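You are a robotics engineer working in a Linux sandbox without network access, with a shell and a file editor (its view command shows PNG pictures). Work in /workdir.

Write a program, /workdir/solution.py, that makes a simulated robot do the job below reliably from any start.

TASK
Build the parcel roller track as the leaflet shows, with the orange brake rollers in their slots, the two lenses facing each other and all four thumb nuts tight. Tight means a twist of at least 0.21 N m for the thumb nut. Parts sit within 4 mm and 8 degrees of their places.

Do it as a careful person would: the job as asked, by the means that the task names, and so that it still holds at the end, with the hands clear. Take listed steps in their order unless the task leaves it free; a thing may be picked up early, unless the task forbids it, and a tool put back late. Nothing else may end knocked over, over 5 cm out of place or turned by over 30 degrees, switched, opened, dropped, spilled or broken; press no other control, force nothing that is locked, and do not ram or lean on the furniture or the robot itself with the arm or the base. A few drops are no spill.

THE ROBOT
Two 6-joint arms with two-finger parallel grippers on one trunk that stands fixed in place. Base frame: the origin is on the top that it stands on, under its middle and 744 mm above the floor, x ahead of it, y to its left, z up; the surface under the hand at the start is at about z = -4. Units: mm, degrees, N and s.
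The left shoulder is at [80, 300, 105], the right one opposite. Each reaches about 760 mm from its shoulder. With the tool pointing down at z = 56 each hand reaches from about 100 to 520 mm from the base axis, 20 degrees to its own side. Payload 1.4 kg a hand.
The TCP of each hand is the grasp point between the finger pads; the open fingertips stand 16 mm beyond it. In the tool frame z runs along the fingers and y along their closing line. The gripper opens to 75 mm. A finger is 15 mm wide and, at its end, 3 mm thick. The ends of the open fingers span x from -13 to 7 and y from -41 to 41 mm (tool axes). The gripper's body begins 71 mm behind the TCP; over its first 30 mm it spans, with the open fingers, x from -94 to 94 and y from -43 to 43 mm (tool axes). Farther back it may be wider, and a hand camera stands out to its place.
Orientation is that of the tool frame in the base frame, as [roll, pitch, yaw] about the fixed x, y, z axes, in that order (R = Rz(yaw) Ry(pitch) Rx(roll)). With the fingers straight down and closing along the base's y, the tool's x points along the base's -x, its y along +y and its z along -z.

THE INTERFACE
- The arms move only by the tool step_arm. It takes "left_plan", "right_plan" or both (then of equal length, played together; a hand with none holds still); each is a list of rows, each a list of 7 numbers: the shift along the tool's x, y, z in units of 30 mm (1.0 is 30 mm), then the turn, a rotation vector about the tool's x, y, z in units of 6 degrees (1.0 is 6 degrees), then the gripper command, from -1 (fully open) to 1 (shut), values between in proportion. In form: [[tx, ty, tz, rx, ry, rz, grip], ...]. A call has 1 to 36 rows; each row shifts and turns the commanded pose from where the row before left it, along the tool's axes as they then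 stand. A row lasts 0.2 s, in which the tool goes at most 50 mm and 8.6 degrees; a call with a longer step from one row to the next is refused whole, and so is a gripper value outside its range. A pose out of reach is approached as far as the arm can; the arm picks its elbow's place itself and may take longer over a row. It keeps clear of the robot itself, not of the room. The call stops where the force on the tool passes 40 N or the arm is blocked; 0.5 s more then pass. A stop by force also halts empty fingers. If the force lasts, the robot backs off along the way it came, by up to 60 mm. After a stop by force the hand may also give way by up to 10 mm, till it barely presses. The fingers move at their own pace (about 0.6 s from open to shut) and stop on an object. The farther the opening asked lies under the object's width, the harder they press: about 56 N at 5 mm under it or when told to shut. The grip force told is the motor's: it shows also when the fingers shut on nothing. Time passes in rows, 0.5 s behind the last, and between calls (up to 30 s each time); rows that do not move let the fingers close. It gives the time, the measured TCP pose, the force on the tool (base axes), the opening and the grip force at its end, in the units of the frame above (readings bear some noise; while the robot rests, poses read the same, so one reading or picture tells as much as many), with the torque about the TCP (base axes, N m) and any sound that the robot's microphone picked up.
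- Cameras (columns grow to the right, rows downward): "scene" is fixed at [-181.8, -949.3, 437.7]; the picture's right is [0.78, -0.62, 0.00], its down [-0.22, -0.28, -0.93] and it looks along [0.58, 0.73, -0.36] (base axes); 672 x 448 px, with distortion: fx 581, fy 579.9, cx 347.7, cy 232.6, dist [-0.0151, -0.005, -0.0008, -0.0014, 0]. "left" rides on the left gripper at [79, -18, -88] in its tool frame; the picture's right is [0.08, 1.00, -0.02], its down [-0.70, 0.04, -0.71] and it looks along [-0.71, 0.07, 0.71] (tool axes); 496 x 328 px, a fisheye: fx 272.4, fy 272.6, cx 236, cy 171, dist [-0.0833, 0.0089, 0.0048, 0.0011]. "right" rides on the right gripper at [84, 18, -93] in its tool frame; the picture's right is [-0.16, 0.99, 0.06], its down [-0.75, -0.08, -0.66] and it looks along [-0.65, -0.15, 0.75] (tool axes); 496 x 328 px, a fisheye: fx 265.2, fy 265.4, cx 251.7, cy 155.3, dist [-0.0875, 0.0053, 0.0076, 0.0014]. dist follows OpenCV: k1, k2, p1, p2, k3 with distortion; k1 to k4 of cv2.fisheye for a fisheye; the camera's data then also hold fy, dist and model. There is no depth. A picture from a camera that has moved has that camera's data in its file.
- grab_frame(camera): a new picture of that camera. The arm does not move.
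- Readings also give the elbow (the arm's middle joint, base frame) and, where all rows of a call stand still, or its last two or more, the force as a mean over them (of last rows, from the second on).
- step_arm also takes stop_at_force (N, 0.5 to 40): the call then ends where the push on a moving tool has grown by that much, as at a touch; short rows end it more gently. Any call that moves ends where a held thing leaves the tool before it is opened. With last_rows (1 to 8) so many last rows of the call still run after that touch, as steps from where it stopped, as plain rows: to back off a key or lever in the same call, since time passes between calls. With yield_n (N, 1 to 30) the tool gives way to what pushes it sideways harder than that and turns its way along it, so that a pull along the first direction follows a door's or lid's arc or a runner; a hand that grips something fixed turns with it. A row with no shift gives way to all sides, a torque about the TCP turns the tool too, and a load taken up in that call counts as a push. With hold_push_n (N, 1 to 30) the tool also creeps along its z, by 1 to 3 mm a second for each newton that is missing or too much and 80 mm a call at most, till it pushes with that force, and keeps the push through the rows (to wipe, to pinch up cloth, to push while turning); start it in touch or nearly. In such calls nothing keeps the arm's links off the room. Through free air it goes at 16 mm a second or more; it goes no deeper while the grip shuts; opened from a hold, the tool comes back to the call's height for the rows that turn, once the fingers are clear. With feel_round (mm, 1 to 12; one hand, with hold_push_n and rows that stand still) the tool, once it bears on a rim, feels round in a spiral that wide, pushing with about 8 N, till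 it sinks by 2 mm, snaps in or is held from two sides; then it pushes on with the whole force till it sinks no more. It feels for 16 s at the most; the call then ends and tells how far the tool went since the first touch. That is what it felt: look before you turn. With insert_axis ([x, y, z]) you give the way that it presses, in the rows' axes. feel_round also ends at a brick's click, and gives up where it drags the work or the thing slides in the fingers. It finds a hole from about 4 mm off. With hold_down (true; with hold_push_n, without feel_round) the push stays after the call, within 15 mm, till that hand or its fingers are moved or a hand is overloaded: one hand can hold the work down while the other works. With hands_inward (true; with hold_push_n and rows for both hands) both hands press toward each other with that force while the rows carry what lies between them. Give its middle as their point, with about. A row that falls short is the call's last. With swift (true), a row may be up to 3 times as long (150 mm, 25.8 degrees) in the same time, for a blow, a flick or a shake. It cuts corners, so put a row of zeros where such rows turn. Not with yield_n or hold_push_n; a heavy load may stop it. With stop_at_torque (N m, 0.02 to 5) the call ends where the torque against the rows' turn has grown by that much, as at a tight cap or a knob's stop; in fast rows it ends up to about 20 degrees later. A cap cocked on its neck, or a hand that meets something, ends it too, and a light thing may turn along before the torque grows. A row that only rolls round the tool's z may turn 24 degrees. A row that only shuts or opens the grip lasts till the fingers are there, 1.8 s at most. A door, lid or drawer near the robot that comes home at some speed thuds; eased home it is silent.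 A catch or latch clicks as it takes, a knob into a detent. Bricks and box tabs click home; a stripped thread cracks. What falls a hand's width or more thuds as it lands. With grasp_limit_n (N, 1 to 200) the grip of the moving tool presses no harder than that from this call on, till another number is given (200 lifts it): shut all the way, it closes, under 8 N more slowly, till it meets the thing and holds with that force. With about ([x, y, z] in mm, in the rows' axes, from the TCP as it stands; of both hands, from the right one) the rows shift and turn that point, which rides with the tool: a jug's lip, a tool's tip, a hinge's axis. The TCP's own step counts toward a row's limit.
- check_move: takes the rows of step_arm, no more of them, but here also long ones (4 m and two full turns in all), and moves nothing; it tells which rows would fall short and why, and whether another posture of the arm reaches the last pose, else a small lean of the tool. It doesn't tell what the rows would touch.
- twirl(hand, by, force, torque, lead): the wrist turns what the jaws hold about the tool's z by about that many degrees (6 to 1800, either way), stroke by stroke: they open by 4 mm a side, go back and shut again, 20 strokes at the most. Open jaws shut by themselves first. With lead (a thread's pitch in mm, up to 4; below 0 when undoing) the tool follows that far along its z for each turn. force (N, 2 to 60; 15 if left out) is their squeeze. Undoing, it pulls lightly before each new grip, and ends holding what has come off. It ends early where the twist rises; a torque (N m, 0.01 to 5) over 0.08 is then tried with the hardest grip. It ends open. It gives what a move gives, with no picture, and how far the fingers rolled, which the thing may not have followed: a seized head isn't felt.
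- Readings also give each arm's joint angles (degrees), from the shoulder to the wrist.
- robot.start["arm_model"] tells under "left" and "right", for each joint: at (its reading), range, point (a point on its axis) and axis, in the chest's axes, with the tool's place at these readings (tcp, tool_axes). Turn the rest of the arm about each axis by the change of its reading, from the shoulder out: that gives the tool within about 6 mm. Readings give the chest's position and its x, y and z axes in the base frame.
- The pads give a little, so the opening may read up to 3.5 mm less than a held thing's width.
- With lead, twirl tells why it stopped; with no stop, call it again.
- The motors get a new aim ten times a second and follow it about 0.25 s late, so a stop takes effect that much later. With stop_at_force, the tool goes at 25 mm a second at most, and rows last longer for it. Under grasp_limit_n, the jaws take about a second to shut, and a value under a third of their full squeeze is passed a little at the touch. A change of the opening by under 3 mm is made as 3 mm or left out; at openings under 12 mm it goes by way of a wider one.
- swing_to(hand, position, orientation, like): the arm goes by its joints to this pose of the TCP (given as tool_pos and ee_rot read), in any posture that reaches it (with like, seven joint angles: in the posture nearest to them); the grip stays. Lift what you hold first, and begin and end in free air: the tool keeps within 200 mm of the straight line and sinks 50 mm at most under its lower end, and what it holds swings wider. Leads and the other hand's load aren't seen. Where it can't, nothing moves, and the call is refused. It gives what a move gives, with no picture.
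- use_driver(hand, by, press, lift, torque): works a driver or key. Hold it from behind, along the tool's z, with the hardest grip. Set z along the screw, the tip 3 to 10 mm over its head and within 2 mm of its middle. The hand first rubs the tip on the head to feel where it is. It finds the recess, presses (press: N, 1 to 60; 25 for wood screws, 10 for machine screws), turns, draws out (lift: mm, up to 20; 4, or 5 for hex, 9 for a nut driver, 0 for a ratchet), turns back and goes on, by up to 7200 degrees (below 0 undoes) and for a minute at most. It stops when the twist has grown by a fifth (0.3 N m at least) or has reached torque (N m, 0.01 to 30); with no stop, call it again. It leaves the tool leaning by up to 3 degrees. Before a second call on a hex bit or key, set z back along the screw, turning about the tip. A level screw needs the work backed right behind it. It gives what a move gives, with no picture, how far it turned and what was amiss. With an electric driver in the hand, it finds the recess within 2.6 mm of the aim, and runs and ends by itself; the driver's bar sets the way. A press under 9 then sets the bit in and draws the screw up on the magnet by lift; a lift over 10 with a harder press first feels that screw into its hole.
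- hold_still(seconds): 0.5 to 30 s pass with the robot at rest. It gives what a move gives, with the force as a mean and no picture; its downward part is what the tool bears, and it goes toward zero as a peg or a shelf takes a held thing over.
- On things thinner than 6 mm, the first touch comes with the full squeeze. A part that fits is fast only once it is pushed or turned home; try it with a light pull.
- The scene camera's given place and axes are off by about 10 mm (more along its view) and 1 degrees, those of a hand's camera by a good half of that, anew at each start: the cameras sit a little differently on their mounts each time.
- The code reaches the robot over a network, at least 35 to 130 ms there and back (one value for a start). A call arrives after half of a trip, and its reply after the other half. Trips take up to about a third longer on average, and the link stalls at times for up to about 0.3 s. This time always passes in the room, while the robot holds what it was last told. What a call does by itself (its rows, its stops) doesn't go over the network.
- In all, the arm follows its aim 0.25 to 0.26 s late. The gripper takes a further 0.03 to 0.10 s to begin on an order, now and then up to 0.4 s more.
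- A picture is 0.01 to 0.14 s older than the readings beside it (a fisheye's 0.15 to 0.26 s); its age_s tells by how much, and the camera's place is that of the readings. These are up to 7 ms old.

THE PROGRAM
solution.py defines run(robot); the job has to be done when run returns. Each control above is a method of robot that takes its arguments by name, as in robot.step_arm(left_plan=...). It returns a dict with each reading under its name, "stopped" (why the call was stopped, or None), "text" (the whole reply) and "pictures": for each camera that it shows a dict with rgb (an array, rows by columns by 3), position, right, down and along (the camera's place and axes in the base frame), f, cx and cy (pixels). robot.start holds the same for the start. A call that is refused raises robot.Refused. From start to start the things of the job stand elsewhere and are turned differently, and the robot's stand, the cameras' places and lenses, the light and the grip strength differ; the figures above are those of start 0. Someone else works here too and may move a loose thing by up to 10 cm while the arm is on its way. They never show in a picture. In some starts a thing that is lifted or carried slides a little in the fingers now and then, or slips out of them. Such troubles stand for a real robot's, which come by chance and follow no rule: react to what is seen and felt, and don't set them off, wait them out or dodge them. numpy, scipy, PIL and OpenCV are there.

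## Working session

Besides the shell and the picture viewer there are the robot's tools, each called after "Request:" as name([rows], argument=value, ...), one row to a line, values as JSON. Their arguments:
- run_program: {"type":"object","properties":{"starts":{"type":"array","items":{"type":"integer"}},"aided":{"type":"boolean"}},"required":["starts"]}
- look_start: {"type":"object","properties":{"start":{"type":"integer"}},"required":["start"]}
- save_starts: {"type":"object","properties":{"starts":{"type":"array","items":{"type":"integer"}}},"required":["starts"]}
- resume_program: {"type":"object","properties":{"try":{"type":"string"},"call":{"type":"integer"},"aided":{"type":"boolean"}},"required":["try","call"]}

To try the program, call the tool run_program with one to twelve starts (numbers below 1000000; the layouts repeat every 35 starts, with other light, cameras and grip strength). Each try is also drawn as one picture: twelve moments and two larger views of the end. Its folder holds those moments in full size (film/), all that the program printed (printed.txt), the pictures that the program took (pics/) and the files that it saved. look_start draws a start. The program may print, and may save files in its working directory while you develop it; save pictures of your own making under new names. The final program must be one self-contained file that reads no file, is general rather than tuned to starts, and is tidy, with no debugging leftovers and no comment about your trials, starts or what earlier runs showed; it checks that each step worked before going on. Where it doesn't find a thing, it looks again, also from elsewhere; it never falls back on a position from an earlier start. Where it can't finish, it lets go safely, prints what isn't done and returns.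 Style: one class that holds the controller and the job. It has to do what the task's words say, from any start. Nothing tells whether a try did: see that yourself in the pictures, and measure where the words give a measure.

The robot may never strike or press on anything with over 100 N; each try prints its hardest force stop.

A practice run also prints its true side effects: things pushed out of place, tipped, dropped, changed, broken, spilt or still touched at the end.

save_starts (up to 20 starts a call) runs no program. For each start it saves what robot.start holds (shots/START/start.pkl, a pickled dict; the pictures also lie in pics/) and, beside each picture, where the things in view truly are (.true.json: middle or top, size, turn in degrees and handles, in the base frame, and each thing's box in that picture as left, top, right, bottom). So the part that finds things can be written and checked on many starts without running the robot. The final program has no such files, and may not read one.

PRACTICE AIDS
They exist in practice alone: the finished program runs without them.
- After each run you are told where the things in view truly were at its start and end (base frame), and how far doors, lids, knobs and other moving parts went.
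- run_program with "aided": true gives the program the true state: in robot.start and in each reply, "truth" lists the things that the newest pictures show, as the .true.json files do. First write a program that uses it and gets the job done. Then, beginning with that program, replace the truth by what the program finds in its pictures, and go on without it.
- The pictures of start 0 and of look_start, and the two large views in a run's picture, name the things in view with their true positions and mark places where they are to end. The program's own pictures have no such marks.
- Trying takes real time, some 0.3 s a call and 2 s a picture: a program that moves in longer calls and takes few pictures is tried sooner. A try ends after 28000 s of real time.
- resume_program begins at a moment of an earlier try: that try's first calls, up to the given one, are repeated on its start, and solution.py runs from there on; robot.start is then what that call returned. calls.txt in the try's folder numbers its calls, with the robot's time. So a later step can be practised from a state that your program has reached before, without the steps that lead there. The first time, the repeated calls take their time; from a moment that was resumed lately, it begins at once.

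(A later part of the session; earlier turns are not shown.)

```bash
cd /workdir; ls; wc -l src/*.py dev/*.py exp/*.py; cat build.py; cat src/00_head.py src/05_init.py
```

```text
build.py
dev
exp
old
pics
runs
shots
solution.py
src
start0
tmp
tools
   230 src/00_head.py
    26 src/05_init.py
   132 src/10_model.py
   256 src/20_vision.py
   186 src/30_motion.py
   120 src/40_survey.py
    71 src/50_plan.py
   120 src/60_handle.py
    32 dev/aid.py
    50 dev/common.py
    22 dev/e1.py
    35 dev/e2.py
    10 dev/e3.py
    23 dev/e4.py
    11 dev/e5.py
    28 exp/an1.py
    19 exp/an2.py
    21 exp/an3.py
    11 exp/an4.py
    31 exp/armfit.py
    56 exp/ba.py
    53 exp/eng0.py
    93 exp/lib0.py
    31 exp/off.py
    24 exp/sweep.py
     7 exp/t1.py
    14 exp/t2.py
    20 exp/t3.py
    10 exp/t4.py
    14 exp/t5.py
     6 exp/t6.py
     8 exp/t7.py
     6 exp/t8.py
    15 exp/t9.py
    13 exp/v0.py
  1804 total
import sys,glob,zlib,base64
s=''.join(open(f).read() for f in sorted(glob.glob('src/*.py')))
if sys.argv[1]=='final': s=''.join(l for l in s.splitlines(True) if not l.rstrip().endswith('# DEV'))
else: s+=''.join('\nimport io,zlib,base64\nCP=io.BytesIO(zlib.decompress(base64.b64decode(%r)))\n'%base64.b64encode(zlib.compress(open(n,'rb').read())) for n in sys.argv[1:] if n.endswith('.pkl'))+''.join(open(f'dev/{n}.py').read() for n in ['common']+sys.argv[1:] if not n.endswith('.pkl'))
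compile(s,'solution.py','exec');open('solution.py','w').write(s)
"""Builds the parcel roller track with two soft arms and their hand cameras.

The program keeps one Kalman filter over the arms' calibration, the kit's size and every part's pose. Each picture
updates it by fitting the outlines of the parts' models to the edges seen. All moves are aimed in that estimate.
Lengths are in mm and angles in degrees.
"""
from contextlib import contextmanager, suppress
from functools import cache
from itertools import product

import cv2
import numpy as np
from scipy.spatial import ConvexHull
from scipy.spatial.transform import Rotation


class Record:
    """Named values."""

    def __init__(self, **values):
        vars(self).update(values)


HANDS = ("left", "right")
OTHER = {"left": "right", "right": "left"}
SIDE = {"left": 1, "right": -1}

# The arm: each joint's offset from the one before and its axis, then the TCP's offset from the last joint.
LINKS = np.array([[0, 0, 0], [20, 0, 105], [0, 0, 264], [-60, 0, 245], [0, 0, 74], [0, 0, 0]], float)
AXES = np.eye(3)[[2, 1, 1, 1, 0, 2]]
TCP = np.array([44, 0, 166.3])
LIMITS = np.array([[-144, -80, 26, -85, -75, -115], [144, 112, 168, 85.5, 75, 115]])
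WEIGHTS = [(1, 13.7, (0, 0, 130)), (2, 9.8, (-50, 0, 120)), (3, 4.9, (0, 0, 55)), (5, 9.8, (10, 0, 55))]
SAG = np.array([0, 0.045, 0.02, 0.42, 0.6, 0.85])  # degrees that a link droops under each N m
PLAY = np.array([0.22, 0.06, 0.04, 0.05, 0.10, 0.10])  # how far a link trails its motor
GIVE = np.degrees(1 / np.array([80, 80, 80, 10, 10, 10]))  # degrees that a motor yields to each N m
FRICTION = np.array([0.44, 0.36, 0.36, 0.76, 0.66, 0.82])  # how far an unloaded motor trails its command
DRAG = np.array([0, 0.12, 0.125, 0.4, 0.6, 0.6])  # how much farther under each N m
JERK = np.array([0.08, 0.18, 0.22, 0.16, 0.10, 0.14])  # by how much a joint that moves misses its aim
SLACK = np.array([0.10, 0.08, 0.08, 0.15, 0.15, 0.20])  # what the calibration leaves unexplained
REST = {hand: np.array([15.0 * SIDE[hand], -35, 75, 78, 0, 0]) for hand in HANDS}
FULL_OPENING = 75.0
# A finger's cross sections: z, its thickness at the front, the x and thickness of its ridge, the x of its back edge.
FINGER = ((16, 2.5, 0, 2.7, -4.5), (0, 7, -5, 7.3, -16), (-20, 13.5, -13, 15, -32), (-40, 21, -24, 27, -56),
          (-56, 26, -35, 44, -90), (-80, 26, -35, 44, -90))
# Boxes round the arm, by the frame that they ride on: -1 is the foot, 0 to 5 the joints, 6 the tool.
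HULL = {-1: [((-42, 42), (-42, 42), (0, 140)), ((-38, 38), (-102, 102), (0, 8))],
        1: [((-36, 36), (-42, 42), (-35, 300))],
        2: [((-92, -28), (-36, 36), (-10, 280))],
        3: [((-85, 30), (-32, 32), (0, 108))],
        6: [((-75, -13), (-31, 31), (-170, -100)), ((-94, 6), (-48, 48), (-100, -66)), ((-13, 108), (-32, 32), (-128, -88))]}

# The kit at size 1, in the base plate's frame: x along the arrow, z up from the bench.
KIT = Record(plate=12.0, stud_x=156.0, stud_y=69.0, stud_r=4.0, stud_top=81.0, thread=66.0, post_x=-185.0, post_y=69.0,
             post_w=5.0, post_top=62.0, pocket_x=186.0, pocket_top=32.0, pocket_in_x=5.8, pocket_in_y=51.8,
             pocket_out_x=8.8, pocket_out_y=54.6, tail=-80.2, neck=39.6, tip=80.8, shaft=7.3, barb=21.7,
             pitch=36.0, slot=4.0, slot_floor=20.5, axis=38.0, hole=4.4, barrel=57.3, axle=3.2, lens_z=36.5, lens_r=8.3)
# How each part is held and put in: its width and the height of the grip on it, how far the fingertips reach beyond that,
# the turns about z and the shifts along x that the grip may have, how far the part sinks onto its seat, and its weight in N.
FITS = {kind: Record(width=width, height=height, depth=depth, yaws=yaws, shifts=shifts, entry=entry, weight=weight)
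        for kinds, width, height, depth, yaws, shifts, entry, weight in (
            (["rail"], 18, 17, 12, (0, 180), (0, -36, 36), 69, 2.7),
            (["bar"], 18, 11, 7, (0, 180), (0, -30, 30), 35, 1.3),
            (["roller", "brake"], 28, 0, 6, (0, 180), (0, -15, 15), 11, 0.6),
            (["nut"], 28, 8, 5, range(0, 360, 15), (0,), 15, 0.1),
            (["sensor", "reflector"], 24, 36, 9, (90, 270), (0,), 25, 0.3),
            (["stop"], 8, 60, 11, (0, 180), (0, -20, 20), 20, 0.7)) for kind in kinds}
# How each part shows from above: how many there are, the pictures' layer and the contrast that counts as faint in it, the
# heights at which it shows, how high its origin lies, half its length, and the turn after which it looks the same.
SIGNS = {kind: Record(count=count, layer=layer, faint=faint, levels=levels, lift=lift, reach=reach, period=period)
         for kind, count, layer, faint, levels, lift, reach, period in (
             ("base", 1, "yellow", 0.15, [12.05], 0, 82, 360),
             ("bar", 2, "green", 0.12, [14], 0, 170, 180),
             ("roller", 6, "blue", 0.15, [25], 20.3, 60, 180),
             ("brake", 2, "orange", 0.25, [25], 20.3, 60, 180),
             ("rail", 2, "bright", 0.08, [33], 0, 170, 180),
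             ("sensor", 1, "yellow", 0.2, [8, 44], 0, 17, 90),
             ("reflector", 1, "red", 0.2, [8, 46], 0, 17, 90),
             ("stop", 1, "dark", 0.08, [32, 52, 72], 5.7, 50, 180),
             ("nut", 4, "dark", 0.1, [13], 0, 14, 1))}
CELL = 2.5  # of the maps of the bench
MIDDLE, BENCH = ((60, 540), (-400, 440)), ((-150, 850), (-900, 850))
HUES = {"red": 0.0, "orange": 23.0, "yellow": 50.0, "green": 125.0, "blue": 218.0}
SHADES = {"hole": 0.1, "dark": 0.4, "plate": 0.7, "bench": 1.0, "rail": 1.5, "steel": 1.6, "shank": 0.8, "white": 2.0,
          "red": 0.7, "orange": 0.9, "yellow": 1.3, "green": 0.6, "blue": 0.8, "arm": 0.4}
CLEAREST_FIRST = ["base", "roller", "bar", "brake", "sensor", "reflector", "rail", "stop", "nut"]
TONES = list(HUES) + [tone for tone in SHADES if tone not in HUES]


def rot(vector):
    return cv2.Rodrigues(np.radians(np.asarray(vector, float)))[0]


def rotvec(matrix):
    return Rotation.from_matrix(matrix).as_rotvec(degrees=True)


def pose(place=(0, 0, 0), turn=None):
    result = np.eye(4)
    result[:3, 3] = place
    if turn is not None:
        result[:3, :3] = turn
    return result


def nudge(delta):
    return pose(delta[:3], rot(delta[3:6]))


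def inverse(frame):
    return pose(-frame[:3, :3].T @ frame[:3, 3], frame[:3, :3].T)


def apply(frame, points):
    shift = frame[:3, 3] if frame.ndim == 2 else frame[:, None, :3, 3]
    return np.asarray(points, float) @ frame[..., :3, :3].swapaxes(-1, -2) + shift


def unit(vectors):
    return vectors / (np.linalg.norm(vectors, axis=-1, keepdims=True) + 1e-12)


def wrap(angle, period=360.0):
    return (angle + period / 2) % period - period / 2


def yaw_of(frame):
    return np.degrees(np.arctan2(frame[1, 0], frame[0, 0]))


def adjoint(frame):
    """Takes a small shift and turn along a frame's own axes to the same motion in the axes that it is given in."""
    turn, (x, y, z) = frame[:3, :3], np.radians(frame[:3, 3])
    result = np.zeros((6, 6))
    result[:3, :3] = result[3:, 3:] = turn
    result[:3, 3:] = np.array([[0, -z, y], [z, 0, -x], [-y, x, 0]]) @ turn
    return result


def box(xs, ys, zs):
    return np.array(list(product(xs, ys, zs)), float)


def can(radius, ends, at=(0, 0, 0), axis=2, sides=20):
    angles = np.arange(sides) * 2 * np.pi / sides
    radius *= 1 + (np.pi / sides) ** 2 / 4
    points = [(radius * np.cos(angle), radius * np.sin(angle), end) for end in ends for angle in angles]
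    return np.roll(points, axis + 1, axis=1) + at


def mesh(solids):
    """Faces and edges of a shape made of convex solids, each given as (tone, corner points)."""
    planes, owners, edges, first = [], [], [], 0
    for number, (_, points) in enumerate(solids):
        hull = ConvexHull(points)
        _, keep, face = np.unique(hull.equations.round(4) + 0.0, axis=0, return_index=True, return_inverse=True)
        face = face.ravel() + len(planes)
        for own, (corners, neighbours) in enumerate(zip(hull.simplices + first, hull.neighbors)):
            edges += [(corners[k - 2], corners[k - 1], face[own], face[other])
                      for k, other in enumerate(neighbours) if face[own] < face[other]]
        planes += list(hull.equations[keep])
        owners += [number] * len(keep)
        first += len(points)
    planes, owners, edges = np.array(planes), np.array(owners), np.array(edges)
    corners = np.vstack([points for _, points in solids])
    return Record(corners=corners, planes=planes, owners=owners, edges=edges,
                  starts=np.searchsorted(owners, np.arange(len(solids))),
                  tones=np.array([TONES.index(tone) for tone, _ in solids])[owners],
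                  sharp=(planes[edges[:, 2], :3] * planes[edges[:, 3], :3]).sum(1) < 0.3,
                  low=corners.min(0), high=corners.max(0))


def lattice(low, high, step):
    return box(*(np.linspace(a, b, int((b - a) / step) + 2) for a, b in zip(low, high)))


def distance_to(shape, points):
    """How far points lie outside a shape at the least; negative inside."""
    return np.maximum.reduceat(points @ shape.planes[:, :3].T + shape.planes[:, 3], shape.starts, axis=-1).min(-1)


def finger_sections(opening):
    """The corners of both fingers' cross sections from tip to root, in the tool's frame."""
    return np.array([[[(x, side * (opening / 2 + y), z) for x, y in ((7.5, 0), (7.5, front), (ridge, thick), (back, 2), (back, 0))]
                      for z, front, ridge, thick, back in FINGER] for side in (-1, 1)])


@cache
def finger_mesh(opening):
    return mesh([("arm", part.reshape(-1, 3)) for finger in finger_sections(opening) for part in (finger[:3], finger[2:])])


def kit_solids(k=KIT):
    """The parts' shapes at size 1. Their origins lie in the middle of the underside, a roller's on its axis."""
    skin = 0.1
    base = [("plate", box((-200, 200), (-90, 90), (0, k.plate))),
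            ("yellow", box((k.tail, k.neck), (-k.shaft, k.shaft), (k.plate, k.plate + skin))),
            ("yellow", np.vstack([box([k.neck], (-k.barb, k.barb), (k.plate, k.plate + skin)),
                                  box([k.tip], [0], (k.plate, k.plate + skin))])),
            ("plate", box((k.pocket_x - k.pocket_out_x, k.pocket_x + k.pocket_out_x),
                          (-k.pocket_out_y, k.pocket_out_y), (k.plate, k.pocket_top))),
            ("hole", box((k.pocket_x - k.pocket_in_x, k.pocket_x + k.pocket_in_x),
                         (-k.pocket_in_y, k.pocket_in_y), (k.pocket_top, k.pocket_top + skin)))]
    for x, y in product((-k.stud_x, k.stud_x), (-k.stud_y, k.stud_y)):
        base += [("shank", can(k.stud_r, (k.plate, k.thread), (x, y, 0), sides=12)),
                 ("steel", np.vstack([can(k.stud_r, (k.thread, k.stud_top - 1.5), (x, y, 0), sides=12),
                                      can(k.stud_r - 1, [k.stud_top], (x, y, 0), sides=12)]))]
    for tone, y in (("red", k.post_y), ("yellow", -k.post_y)):
        wide, narrow = (-k.post_w, k.post_w), (1.2 - k.post_w, k.post_w - 1.2)
        base.append((tone, np.vstack([box(wide, wide, (k.plate, k.post_top - 3)),
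                                      box(narrow, narrow, [k.post_top])]) + (k.post_x, y, 0)))
    slots = (np.arange(8) - 3.5) * k.pitch
    rail = [("rail", box((-170, 170), (-9, 9), (0, k.slot_floor)))]
    rail += [("rail", box(span, (-9, 9), (k.slot_floor, 34))) for span in zip([-170, *slots + k.slot], [*slots - k.slot, 170])]

    def holes(top):
        return [("hole", can(k.hole, (top, top + skin), (x, 0, 0), sides=12)) for x in (-k.stud_x, k.stud_x)]

    def roller(tone):
        return [(tone, can(14, (-k.barrel, k.barrel), axis=0, sides=28)), ("steel", can(k.axle, (-76, 76), axis=0, sides=12))]

    def block(tone, lens):
        return [(tone, box((-12, 12), (-12, 12), (0, 50))), (lens, can(k.lens_r, (12, 12.5), (0, 0, k.lens_z), axis=0))]

    return {"base": base, "rail": rail + holes(34), "bar": [("green", box((-170, 170), (-9, 9), (0, 20)))] + holes(20),
            "roller": roller("blue"), "brake": roller("orange"),
            "nut": [("dark", can(13.65, (4, 16), sides=24)), ("hole", can(4.15, (16, 16 + skin), sides=12)),
                    ("shank", can(7.5, (0, 4), sides=12))],
            "stop": [("dark", box((-50, 50), (-4, 4), (0, 75)))],
            "sensor": block("yellow", "hole"), "reflector": block("red", "white")}


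class Trouble(Exception):
    """A step did not work."""


class Job:
    def __init__(self, robot):
        self.robot, self.random = robot, np.random.default_rng(0)
        self.meshes = {kind: mesh(solids) for kind, solids in kit_solids().items()}
        self.mean, self.cov = np.zeros(0), np.zeros((0, 0))
        self.unknowns([0.05, 5], [1, -5])
        self.base, self.parts, self.furniture, self.arm = None, [], [], {}
        for hand in HANDS:
            tool = self.tool_reading(robot.start, hand)
            arm = self.arm[hand] = Record(foot=np.array([60.0, 300 * SIDE[hand], 0]), aim=tool, grip=-1.0, held=None,
                                          width=FULL_OPENING, play=np.zeros(6), trim=np.zeros((2, 6)))
            arm.joints = self.joints_for(hand, tool)
            arm.offsets, arm.slack = self.unknowns([0.7, 0.7, 0.7, 2.5, 2, 2.5]), self.unknowns(SLACK)
            arm.stand = self.unknowns([7, 3.5, 3, 0.25, 0.3, 0], [0, 0, 0, 0, -1.1, 0])
            mount = inverse(tool) @ self.camera_pose(robot.start["pictures"][hand])
            arm.camera = self.new_thing("camera", hand, mount, [5, 4, 7, 0.5, 0.6, 0.4])
            arm.fingers = Record(kind="arm", parent=hand)
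            arm.hull = {link: Record(kind="arm", parent=hand, mesh=mesh([("arm", box(*span)) for span in spans]))
                        for link, spans in HULL.items()}
            self.read(hand, tool)
```

```bash
cd /workdir; cat src/10_model.py src/20_vision.py
```

```text
    # ---- Kinematics

    def links(self, hand, joints):
        """The frames of the six joints and of the tool, for one set of joint angles or many."""
        frames = [pose(self.arm[hand].foot)]
        for offset, axis, angle in zip(LINKS, AXES, np.radians(joints).T[..., None, None]):
            cross = np.zeros((4, 4))
            cross[:3, :3] = np.cross(np.eye(3), axis)
            frames.append(frames[-1] @ (pose(offset) + np.sin(angle) * cross + (1 - np.cos(angle)) * (cross @ cross)))
        return frames[1:] + [frames[-1] @ pose(TCP)]

    def joints_for(self, hand, tools):
        """Joint angles for one tool pose or many; NaN where it is out of reach."""
        turn = tools[..., :3, :3]
        wrist = tools[..., :3, 3] - turn @ TCP - self.arm[hand].foot
        swing = np.arctan2(wrist[..., 1], wrist[..., 0])
        cos, sin = np.cos(swing)[..., None], np.sin(swing)[..., None]
        outward, across = cos * turn[..., 0, :] + sin * turn[..., 1, :], cos * turn[..., 1, :] - sin * turn[..., 0, :]
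        pitch = np.arctan2(outward[..., 2], turn[..., 2, 2]) % (2 * np.pi)
        out = np.hypot(wrist[..., 0], wrist[..., 1]) - LINKS[1, 0] - LINKS[4, 2] * np.sin(pitch)
        up = wrist[..., 2] - LINKS[1, 2] - LINKS[4, 2] * np.cos(pitch)
        upper, fore = np.linalg.norm(LINKS[2:4], axis=1)
        cosine = (out ** 2 + up ** 2 - upper ** 2 - fore ** 2) / (2 * upper * fore)
        bend = np.arccos(np.where(np.abs(cosine) < 1, cosine, np.nan))
        shoulder = np.arctan2(out, up) - np.arctan2(fore * np.sin(bend), upper + fore * np.cos(bend))
        elbow = bend - np.arctan2(LINKS[3, 0], LINKS[3, 2])
        return np.degrees(np.stack([swing, shoulder, elbow, pitch - shoulder - elbow,
                                    -np.arcsin(np.clip(across[..., 2], -1, 1)),
                                    np.arctan2(across[..., 0], across[..., 1])], -1))

    def torques(self, hand, joints, weights):
        """What the joints bear in N m under weights, each given as (link, N, place on the link)."""
        frames = np.array(self.links(hand, joints))
        axes, torques = np.einsum("kij,kj->ki", frames[:6, :3, :3], AXES), np.zeros(6)
        for link, weight, place in weights:
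            levers = apply(frames[link], place) - frames[:6, :3, 3]
            torques += weight / 1000 * np.cross(levers, axes)[:, 2] * (np.arange(6) <= link)
        return torques

    def stand(self, hand):
        """Takes the arm from where it is read to stand to where it truly stands."""
        arm = self.arm[hand]
        return pose(arm.foot) @ nudge(self.mean[arm.stand]) @ pose(-arm.foot)

    def posture(self, hand):
        """The true joint angles."""
        arm = self.arm[hand]
        return arm.joints + arm.sag - PLAY * arm.play + self.mean[arm.offsets] + self.mean[arm.slack]

    def posture_for(self, hand, tools):
        """The true joint angles for true tool poses; NaN where the arm can't take them."""
        joints = self.joints_for(hand, inverse(self.stand(hand)) @ tools)
        return np.where(self.leeway(hand, joints)[..., None] >= 0, joints, np.nan)

    def leeway(self, hand, joints):
        """How far true joint angles stay from the nearest limit."""
        offsets = self.mean[self.arm[hand].offsets]
        return np.minimum(joints - np.maximum(offsets, 0) - LIMITS[0], LIMITS[1] - joints + np.minimum(offsets, 0)).min(-1)

    # ---- The estimate

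    def unknowns(self, spreads, values=0.0):
        """Adds unknowns to the filter and returns where they stand in it."""
        first, count = len(self.mean), len(spreads)
        self.mean = np.append(self.mean, np.zeros(count) + values)
        self.cov = np.pad(self.cov, (0, count))
        self.cov[first:, first:] = np.diag(np.square(spreads))
        return slice(first, first + count)

    def loosen(self, where, spreads, keep=1.0):
        """Keeps a share of what is known of some unknowns and adds doubt to them."""
        keep = np.zeros(len(spreads)) + keep
        self.mean[where] *= keep
        self.cov[where] *= keep[:, None]
        self.cov[:, where] *= keep
        self.cov[where, where] += np.diag(np.square(spreads))

    def observe(self, slopes, surplus, noise):
        """Updates the estimate by how far some measurements exceed what it foretold."""
        gain = self.cov @ slopes.T @ np.linalg.inv(slopes @ self.cov @ slopes.T + np.diag(np.square(noise)))
        self.mean, self.cov = self.mean + gain @ surplus, self.cov - gain @ slopes @ self.cov

    @property
    def size(self):
        return self.mean[0]

    @property
    def bench(self):
        return self.mean[1]

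    def tool_frame(self, hand):
        """The tool's true pose and how it moves with each unknown."""
        arm, stand = self.arm[hand], self.stand(hand)
        frames = stand @ np.array(self.links(hand, self.posture(hand)))
        axes = np.einsum("kij,kj->ki", frames[:6, :3, :3], AXES)
        slopes = np.zeros((6, len(self.mean)))
        slopes[:, arm.slack] = slopes[:, arm.offsets] = np.hstack([np.radians(np.cross(frames[:6, :3, 3], axes)), axes]).T
        slopes[:, arm.stand] = adjoint(stand @ pose(arm.foot))
        return frames[-1], slopes

    def frame(self, thing):
        """A thing's true pose and how it moves with each unknown. It rides on the bench, a hand or another part."""
        if thing.parent is None:
            below, slopes = pose((0, 0, self.bench)), np.zeros((6, len(self.mean)))
            slopes[2, 1] = 1
        elif thing.parent in HANDS:
            below, slopes = self.tool_frame(thing.parent)
        else:
            below, slopes = self.frame(thing.parent)
            slopes[:3, 0] += below[:3, :3] @ thing.local[:3, 3]
            below = below @ pose((self.size - 1) * thing.local[:3, 3])
        delta = self.mean[thing.delta]
        shifted = below @ thing.local @ pose(delta[:3])
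        slopes[:, thing.delta] = adjoint(shifted)
        return shifted @ pose(turn=rot(delta[3:])), slopes

    def where(self, thing):
        return self.frame(thing)[0]

    def tool(self, hand):
        return self.tool_frame(hand)[0]

    def new_thing(self, kind, parent, local, spreads):
        return Record(kind=kind, parent=parent, local=local, delta=self.unknowns(spreads), mesh=self.meshes.get(kind))

    def attach(self, thing, parent, local, spreads):
        thing.parent, thing.local = parent, local
        self.loosen(thing.delta, spreads, keep=0.0)

    def scale_of(self, thing):
        return self.size if thing.kind in self.meshes else 1.0

    # ---- Pictures

    @staticmethod
    def camera_pose(picture):
        axes = np.column_stack([picture["right"], picture["down"], picture["along"]])
        return pose(picture["position"], Rotation.from_matrix(axes).as_matrix())

    @staticmethod
    def lens_of(picture):
        angles = np.linspace(0, np.pi, 1000)
        powers = np.minimum(angles, 1.4)[:, None] ** np.array([2, 4, 6, 8])
        return Record(angles=angles, radii=angles * (1 + powers @ np.asarray(picture["dist"])[:4]),
                      focal=np.array([picture["f"], picture["fy"]]), centre=np.array([picture["cx"], picture["cy"]]))

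    @staticmethod
    def project(lens, points):
        """Pixels of points given in the camera's frame."""
        off_axis = np.hypot(points[..., 0], points[..., 1]) + 1e-9
        radius = np.interp(np.arctan2(off_axis, points[..., 2]), lens.angles, lens.radii)
        return lens.centre + lens.focal * points[..., :2] * (radius / off_axis)[..., None]

    @staticmethod
    def rays(lens, pixels):
        flat = (pixels - lens.centre) / lens.focal
        angle = np.interp(np.linalg.norm(flat, axis=-1), lens.radii, lens.angles)[..., None]
        return np.concatenate([unit(flat) * np.sin(angle), np.cos(angle)], -1)

    @staticmethod
    def sample(image, pixels):
        pixels = pixels.astype(np.float32)
        return cv2.remap(image, pixels, None, cv2.INTER_LINEAR)

    def develop(self, hand, picture):
        """Balances a picture's colours and maps how well each pixel fits each of the kit's colours."""
        raw = picture["rgb"].astype(np.float32)
        lens = self.lens_of(picture)
        rows, columns = np.indices(raw.shape[:2])
        radius = np.hypot(columns - lens.centre[0], rows - lens.centre[1]).astype(int)
        ring = np.bincount(radius.ravel(), raw.mean(2).ravel()) / np.maximum(np.bincount(radius.ravel()), 1)
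        valid = radius < np.flatnonzero(ring > 14).max() - 3
        valid[[0, -1]] = valid[:, [0, -1]] = False
        some = cv2.blur(raw, (3, 3))[valid][::23] + 1
        cast = np.median(some / some.mean(1, keepdims=True), 0)
        rgb = raw * (80 / cast / max(np.median(some.mean(1)), 25)).astype(np.float32)
        soft = cv2.GaussianBlur(rgb, (0, 0), 0.8)
        hue, saturation, value = cv2.split(cv2.cvtColor(soft, cv2.COLOR_RGB2HSV))
        vivid = np.clip((saturation * value / (value + 12) - 0.2) / 0.16, 0, 1)
        widths = {"red": 15, "orange": 17, "yellow": 20, "green": 45, "blue": 30}
        colours = [vivid * np.clip(2.5 - 2.5 * np.abs(wrap(hue - HUES[tone])) / widths[tone], 0, 1) for tone in HUES]
        light = np.log(soft.mean(2) + 10)
        relief = np.clip(light - cv2.medianBlur((36 * light).astype(np.uint8), 71) / np.float32(36), -0.7, 0.7) * (1 - vivid)
        layers = {tone: colour * np.minimum(saturation * value / 70, 1) for tone, colour in zip(HUES, colours)}
        return Record(hand=hand, lens=lens, rgb=rgb, valid=valid.astype(np.float32), colours=colours, vivid=vivid, light=light,
                      layers=dict(layers, light=light, bright=relief, dark=-relief), stance=self.stance())

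    # ---- Fitting models to pictures

    def scenery(self):
        """Everything that is known, each with its pose."""
        things = [(thing, self.where(thing)) for thing in self.parts + self.furniture]
        for hand, arm in self.arm.items():
            frames = self.stand(hand) @ np.array(self.links(hand, self.posture(hand)) + [pose(arm.foot)])
            things += [(arm.fingers, frames[6])] + [(body, frames[link]) for link, body in arm.hull.items()]
        return things

    def stage(self, shot):
        """Everything that may show in a picture, each with its pose in the camera's frame."""
        back = inverse(self.where(self.arm[shot.hand].camera))
        return [(thing, back @ frame) for thing, frame in self.scenery()]

    def cast(self, stage, rays):
        """What each ray from the camera meets first: its distance, the thing, the face and the face's tone and normal."""
        hits = Record(depth=np.full(len(rays), np.inf), thing=np.full(len(rays), -1), face=np.zeros(len(rays), int),
                      tone=np.full(len(rays), TONES.index("bench")), normal=np.zeros((len(rays), 3)))
        for number, (thing, frame) in enumerate(stage):
            shape, scale = thing.mesh, self.scale_of(thing)
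            eye, local = -frame[:3, 3] @ frame[:3, :3] / scale, rays @ frame[:3, :3] + 1e-9
            low, high = (shape.low - eye) / local, (shape.high - eye) / local
            near = np.flatnonzero(np.maximum(np.minimum(low, high).max(1), 0) < np.maximum(low, high).min(1))
            if not len(near):
                continue
            rate = local[near] @ shape.planes[:, :3].T + 1e-12
            reach = -(shape.planes[:, :3] @ eye + shape.planes[:, 3]) / rate
            entries = np.where(rate < 0, reach, -np.inf)
            entry = np.maximum.reduceat(entries, shape.starts, axis=1)
            leave = np.minimum.reduceat(np.where(rate > 0, reach, np.inf), shape.starts, axis=1)
            entry = np.where((entry < leave) & (entry > 0), entry, np.inf)
            depth, solid = entry.min(1), entry.argmin(1)
            first = depth * scale < hits.depth[near]
            face, near = np.where(shape.owners == solid[:, None], entries, -np.inf).argmax(1)[first], near[first]
            hits.depth[near], hits.thing[near], hits.face[near] = depth[first] * scale, number, face
            hits.tone[near], hits.normal[near] = shape.tones[face], shape.planes[face, :3] @ frame[:3, :3].T
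        return hits

    def outline(self, shot, thing, stage):
        """Points on the edges of a thing that should show in a picture, with what should lie on either side."""
        number = [other is thing for other, _ in stage].index(True)
        frame, shape, scale, lens = stage[number][1], thing.mesh, self.scale_of(thing), shot.lens
        eye = -frame[:3, 3] @ frame[:3, :3] / scale
        facing = (shape.planes[:, :3] @ eye + shape.planes[:, 3] > 0)[shape.edges[:, 2:]]
        chosen = (facing[:, 0] != facing[:, 1]) | (facing.all(1) & shape.sharp)
        edges, crease = shape.edges[chosen], facing.all(1)[chosen]
        start, end = (apply(frame, shape.corners[edges[:, k]] * scale) for k in (0, 1))
        lengths = np.linalg.norm(unit(start) - unit(end), axis=1) * lens.focal[0] + 1e-6
        total = np.cumsum(lengths)
        marks = np.arange(1, total[-1], np.clip(total[-1] / 350, 2.5, 6))
        which = np.searchsorted(total, marks)
        points = end[which] + (start - end)[which] * ((total[which] - marks) / lengths[which])[:, None]
        pixels = self.project(lens, points)
        shown = np.flatnonzero(self.sample(shot.valid, pixels[None])[0] > 0.99) if len(pixels) else []
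        if len(shown) < 8:
            return None
        which, points, pixels = which[shown], points[shown], pixels[shown]
        along = unit(self.project(lens, points + 0.1 * unit(end - start)[which]) - pixels)
        normals = along[:, ::-1] * (1, -1)
        count, depth = len(points), np.linalg.norm(points, axis=1)
        hits = self.cast(stage, np.vstack([self.rays(lens, pixels - 1.8 * normals), self.rays(lens, pixels + 1.8 * normals),
                                           unit(points)]))
        depths, tones, faces = (array.reshape(3, count) for array in (hits.depth, hits.tone, hits.face))
        own = hits.thing.reshape(3, count) == number
        own &= shape.owners[np.where(own, faces, 0)] == shape.owners[edges[which, 2]]
        up = self.where(self.arm[shot.hand].camera)[2, :3]
        surface = np.where((hits.thing < 0)[:, None], up, hits.normal).reshape(3, count, 3)
        folded = (tones[0] == tones[1]) & ((surface[0] * surface[1]).sum(1) < 0.3)
        keep = (depths[2] > depth - 0.8) & (depths[:2].min(0) > 0.95 * depth - 3) & own[:2].any(0)
        keep &= np.where(crease[which], folded & own[:2].all(0), (tones[0] != tones[1]) | folded)
        keep &= (tones[:2] != TONES.index("arm")).all(0)
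        if keep.sum() < 8:
            return None
        shade = np.log(np.array([SHADES[tone] for tone in TONES])[tones] * (0.7 + 0.3 * surface @ up))
        flip = ~own[0]
        sign = np.where(flip, -1, 1)
        return Record(frame=frame, points=points[keep], pixels=pixels[keep], normals=(normals * sign[:, None])[keep],
                      inner=np.where(flip, tones[1], tones[0])[keep], outer=np.where(flip, tones[0], tones[1])[keep],
                      contrast=((shade[0] - shade[1]) * sign)[keep], edges=edges[which][keep])

    def edge_scores(self, shot, line, pixels, gap):
        """How much the picture looks like the expected edges (rows) at trial places (columns), from 0 to 1."""
        inside, outside = pixels - gap * line.normals[:, None], pixels + gap * line.normals[:, None]
        step = self.sample(shot.light, inside) - self.sample(shot.light, outside)
        trust = np.clip(line.contrast / 0.6, -1, 1)[:, None]
        step = np.maximum(step * np.minimum(1, 1 + trust), -step * np.minimum(1, 1 - trust))
        scores = np.maximum(step ** 2 / (step ** 2 + 0.02), 0.7 * self.sample(shot.vivid, outside))
        scores *= 1 - self.sample(shot.vivid, inside)
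        for tone, colour in enumerate(shot.colours):
            rows = np.flatnonzero(line.inner == tone)
            if len(rows):
                within, beyond = self.sample(colour, inside[rows]), self.sample(colour, outside[rows])
                fold = within * beyond * step[rows] ** 2 / (step[rows] ** 2 + 0.02)
                scores[rows] = np.where((line.outer[rows] == tone)[:, None], fold, within * (1 - beyond))
        return scores * (self.sample(shot.valid, outside) > 0.99)

    def pixel_slopes(self, shot, thing, line):
        """How each outline point moves in the picture with the thing's shift, turn (camera's axes) and size."""
        lever = line.points - line.frame[:3, 3]
        moves = np.concatenate([np.broadcast_to(np.eye(3), (len(lever), 3, 3)),
                                np.radians(np.cross(np.eye(3), line.points[:, None])),
                                lever[:, None] / self.size], 1)
        return (self.project(shot.lens, line.points[:, None] + 1e-3 * moves) - line.pixels[:, None]) / 1e-3

    def seen_slopes(self, shot, thing):
        """How the thing's shift, turn and size as the camera sees them follow from the unknowns."""
        camera, camera_slopes = self.frame(self.arm[shot.hand].camera)
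        return np.vstack([adjoint(inverse(camera)) @ (self.frame(thing)[1] - camera_slopes), np.eye(1, len(self.mean))])

    def search(self, shot, line, slopes, root):
        """The likeliest of many trial poses, in units of the present doubt."""
        rows = np.unique(np.linspace(0, len(slopes) - 1, 130).astype(int))
        few = Record(**{name: getattr(line, name)[rows] for name in ("pixels", "normals", "inner", "outer", "contrast")})
        moves = np.einsum("nkc,kj->njc", slopes[rows], root)
        across = np.einsum("njc,nc->nj", moves, few.normals)
        spreads, ways = np.linalg.eigh(across.T @ across / len(rows))
        spreads = np.sqrt(np.maximum(spreads, 1e-9))
        trials = self.random.normal(size=(int(np.clip(150 * spreads[-1], 200, 1500)), 7)) * np.minimum(spreads, 1.3) @ ways.T
        trials[0] = 0
        for gap in np.clip(spreads[-1] * np.array([0.5, 0.3, 0.15, 0]), 2, 5):
            scores = self.edge_scores(shot, few, few.pixels[:, None] + trials @ moves, gap).mean(0)
            best = trials[np.argsort(0.004 * (trials ** 2).sum(1) - scores)[:15]]
            jitter = self.random.normal(size=(240, 7)) * np.minimum(0.4 * gap / spreads, 0.4) @ ways.T
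            trials = np.vstack([best, np.repeat(best, 16, 0) + jitter])
        return best[0]

    def edges_near(self, shot, line):
        """The picture's edges across each outline point: their offsets in pixels and how well they fit."""
        offsets = np.arange(-6, 6.1, 0.5)
        places = line.pixels[:, None] + offsets[:, None] * line.normals[:, None]
        along = line.normals[:, None, ::-1] * (1, -1)
        profile = sum(self.sample(shot.rgb, places + shift * along) for shift in (-1, 0, 1)) / 3
        slope = np.linalg.norm(profile[:, 4:] + profile[:, 3:-1] - profile[:, 1:-3] - profile[:, :-4], axis=2)
        before, here, after = slope[:, :-2], slope[:, 1:-1], slope[:, 2:]
        peak = (here > before) & (here >= after)
        found = offsets[3:-3] + 0.25 * peak * (after - before) / np.maximum(2 * here - before - after, 1e-6)
        strongest = cv2.dilate(here, np.ones((1, 11), np.uint8)) + 1e-6
        return found, self.edge_scores(shot, line, places[:, 3:-3], 2.0) * peak * (here / strongest) ** 2

    def match(self, shot, thing, need=0.3):
        """Fits one thing to a picture and updates the estimate. Returns the share of its outline that was found."""
        before = self.mean.copy()
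        line = self.outline(shot, thing, self.stage(shot))
        if line is None:
            return None
        seen = self.seen_slopes(shot, thing)
        values, ways = np.linalg.eigh(seen @ self.cov @ seen.T)
        values = np.sqrt(np.maximum(values, 1e-12))
        root, gain = ways * values, self.cov @ seen.T @ (ways / values)
        slopes = self.pixel_slopes(shot, thing, line)
        guess, moved = np.zeros(10), 0.0
        if np.linalg.norm(np.einsum("nkc,nc->nk", slopes, line.normals) @ root, axis=1).mean() > 1.2:
            guess[:7], moved = self.search(shot, line, slopes, root), np.inf
        for _ in range(3):
            if moved:
                self.mean = before + gain @ guess[:7]
                line = self.outline(shot, thing, self.stage(shot))
                if line is None:
                    self.mean = before
                    return None
                slopes = self.pixel_slopes(shot, thing, line)
            # The last three columns stand for blur that fattens or shifts the whole outline.
            rim = (line.inner != line.outer) * np.sign(line.contrast)
            design = np.column_stack([np.einsum("nkc,nc->nk", slopes, line.normals) @ root, 0.3 * rim, 0.15 * line.normals])
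            found, fits = self.edges_near(shot, line)
            start = design[:, :7] @ guess[:7]
            found = found + start[:, None]
            noise = 0.6 ** 2 * max(1, len(found) / 70)
            for width in (2.5, 1.8, 1.3, 1.0, 0.8, 0.7, 0.7):
                votes = fits * np.exp(-0.5 * ((found - (design @ guess)[:, None]) / width) ** 2)
                support = votes.sum(1)
                weights = support ** 2 / (support ** 2 + 0.1) / noise
                information = design.T @ (design * weights[:, None]) + np.eye(10)
                guess = np.linalg.solve(information, design.T @ (weights * (votes * found).sum(1) / (support + 1e-9)))
            moved = np.abs(design[:, :7] @ guess[:7] - start).mean()
            if moved < 1.0:
                break
        share = float(np.minimum(support * 1.5, 1).mean())
        self.report(shot, thing, line, share, guess, support)  # DEV
        if share < need or guess[:7] @ guess[:7] > 45:
            self.mean = before
            return 0.0
        self.mean = before + gain @ guess[:7]
        self.cov -= gain @ (np.eye(7) - np.linalg.inv(information)[:7, :7]) @ gain.T
        self.cov = (self.cov + self.cov.T) / 2
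        return share

    def snap(self, hand):
        picture = self.robot.grab_frame(camera=hand)["pictures"][hand]
        self.read(hand, self.camera_pose(picture) @ inverse(self.arm[hand].camera.local))
        return self.develop(hand, picture)

    def look(self, hand, within=450):
        """Takes a picture and fits all that is near to it."""
        shot = self.snap(hand)
        eye = self.where(self.arm[hand].camera)[:3, 3]
        for thing in sorted(self.parts, key=lambda thing: CLEAREST_FIRST.index(thing.kind)):
            thing.share = self.match(shot, thing) if np.linalg.norm(self.where(thing)[:3, 3] - eye) < within else None
        return shot
```

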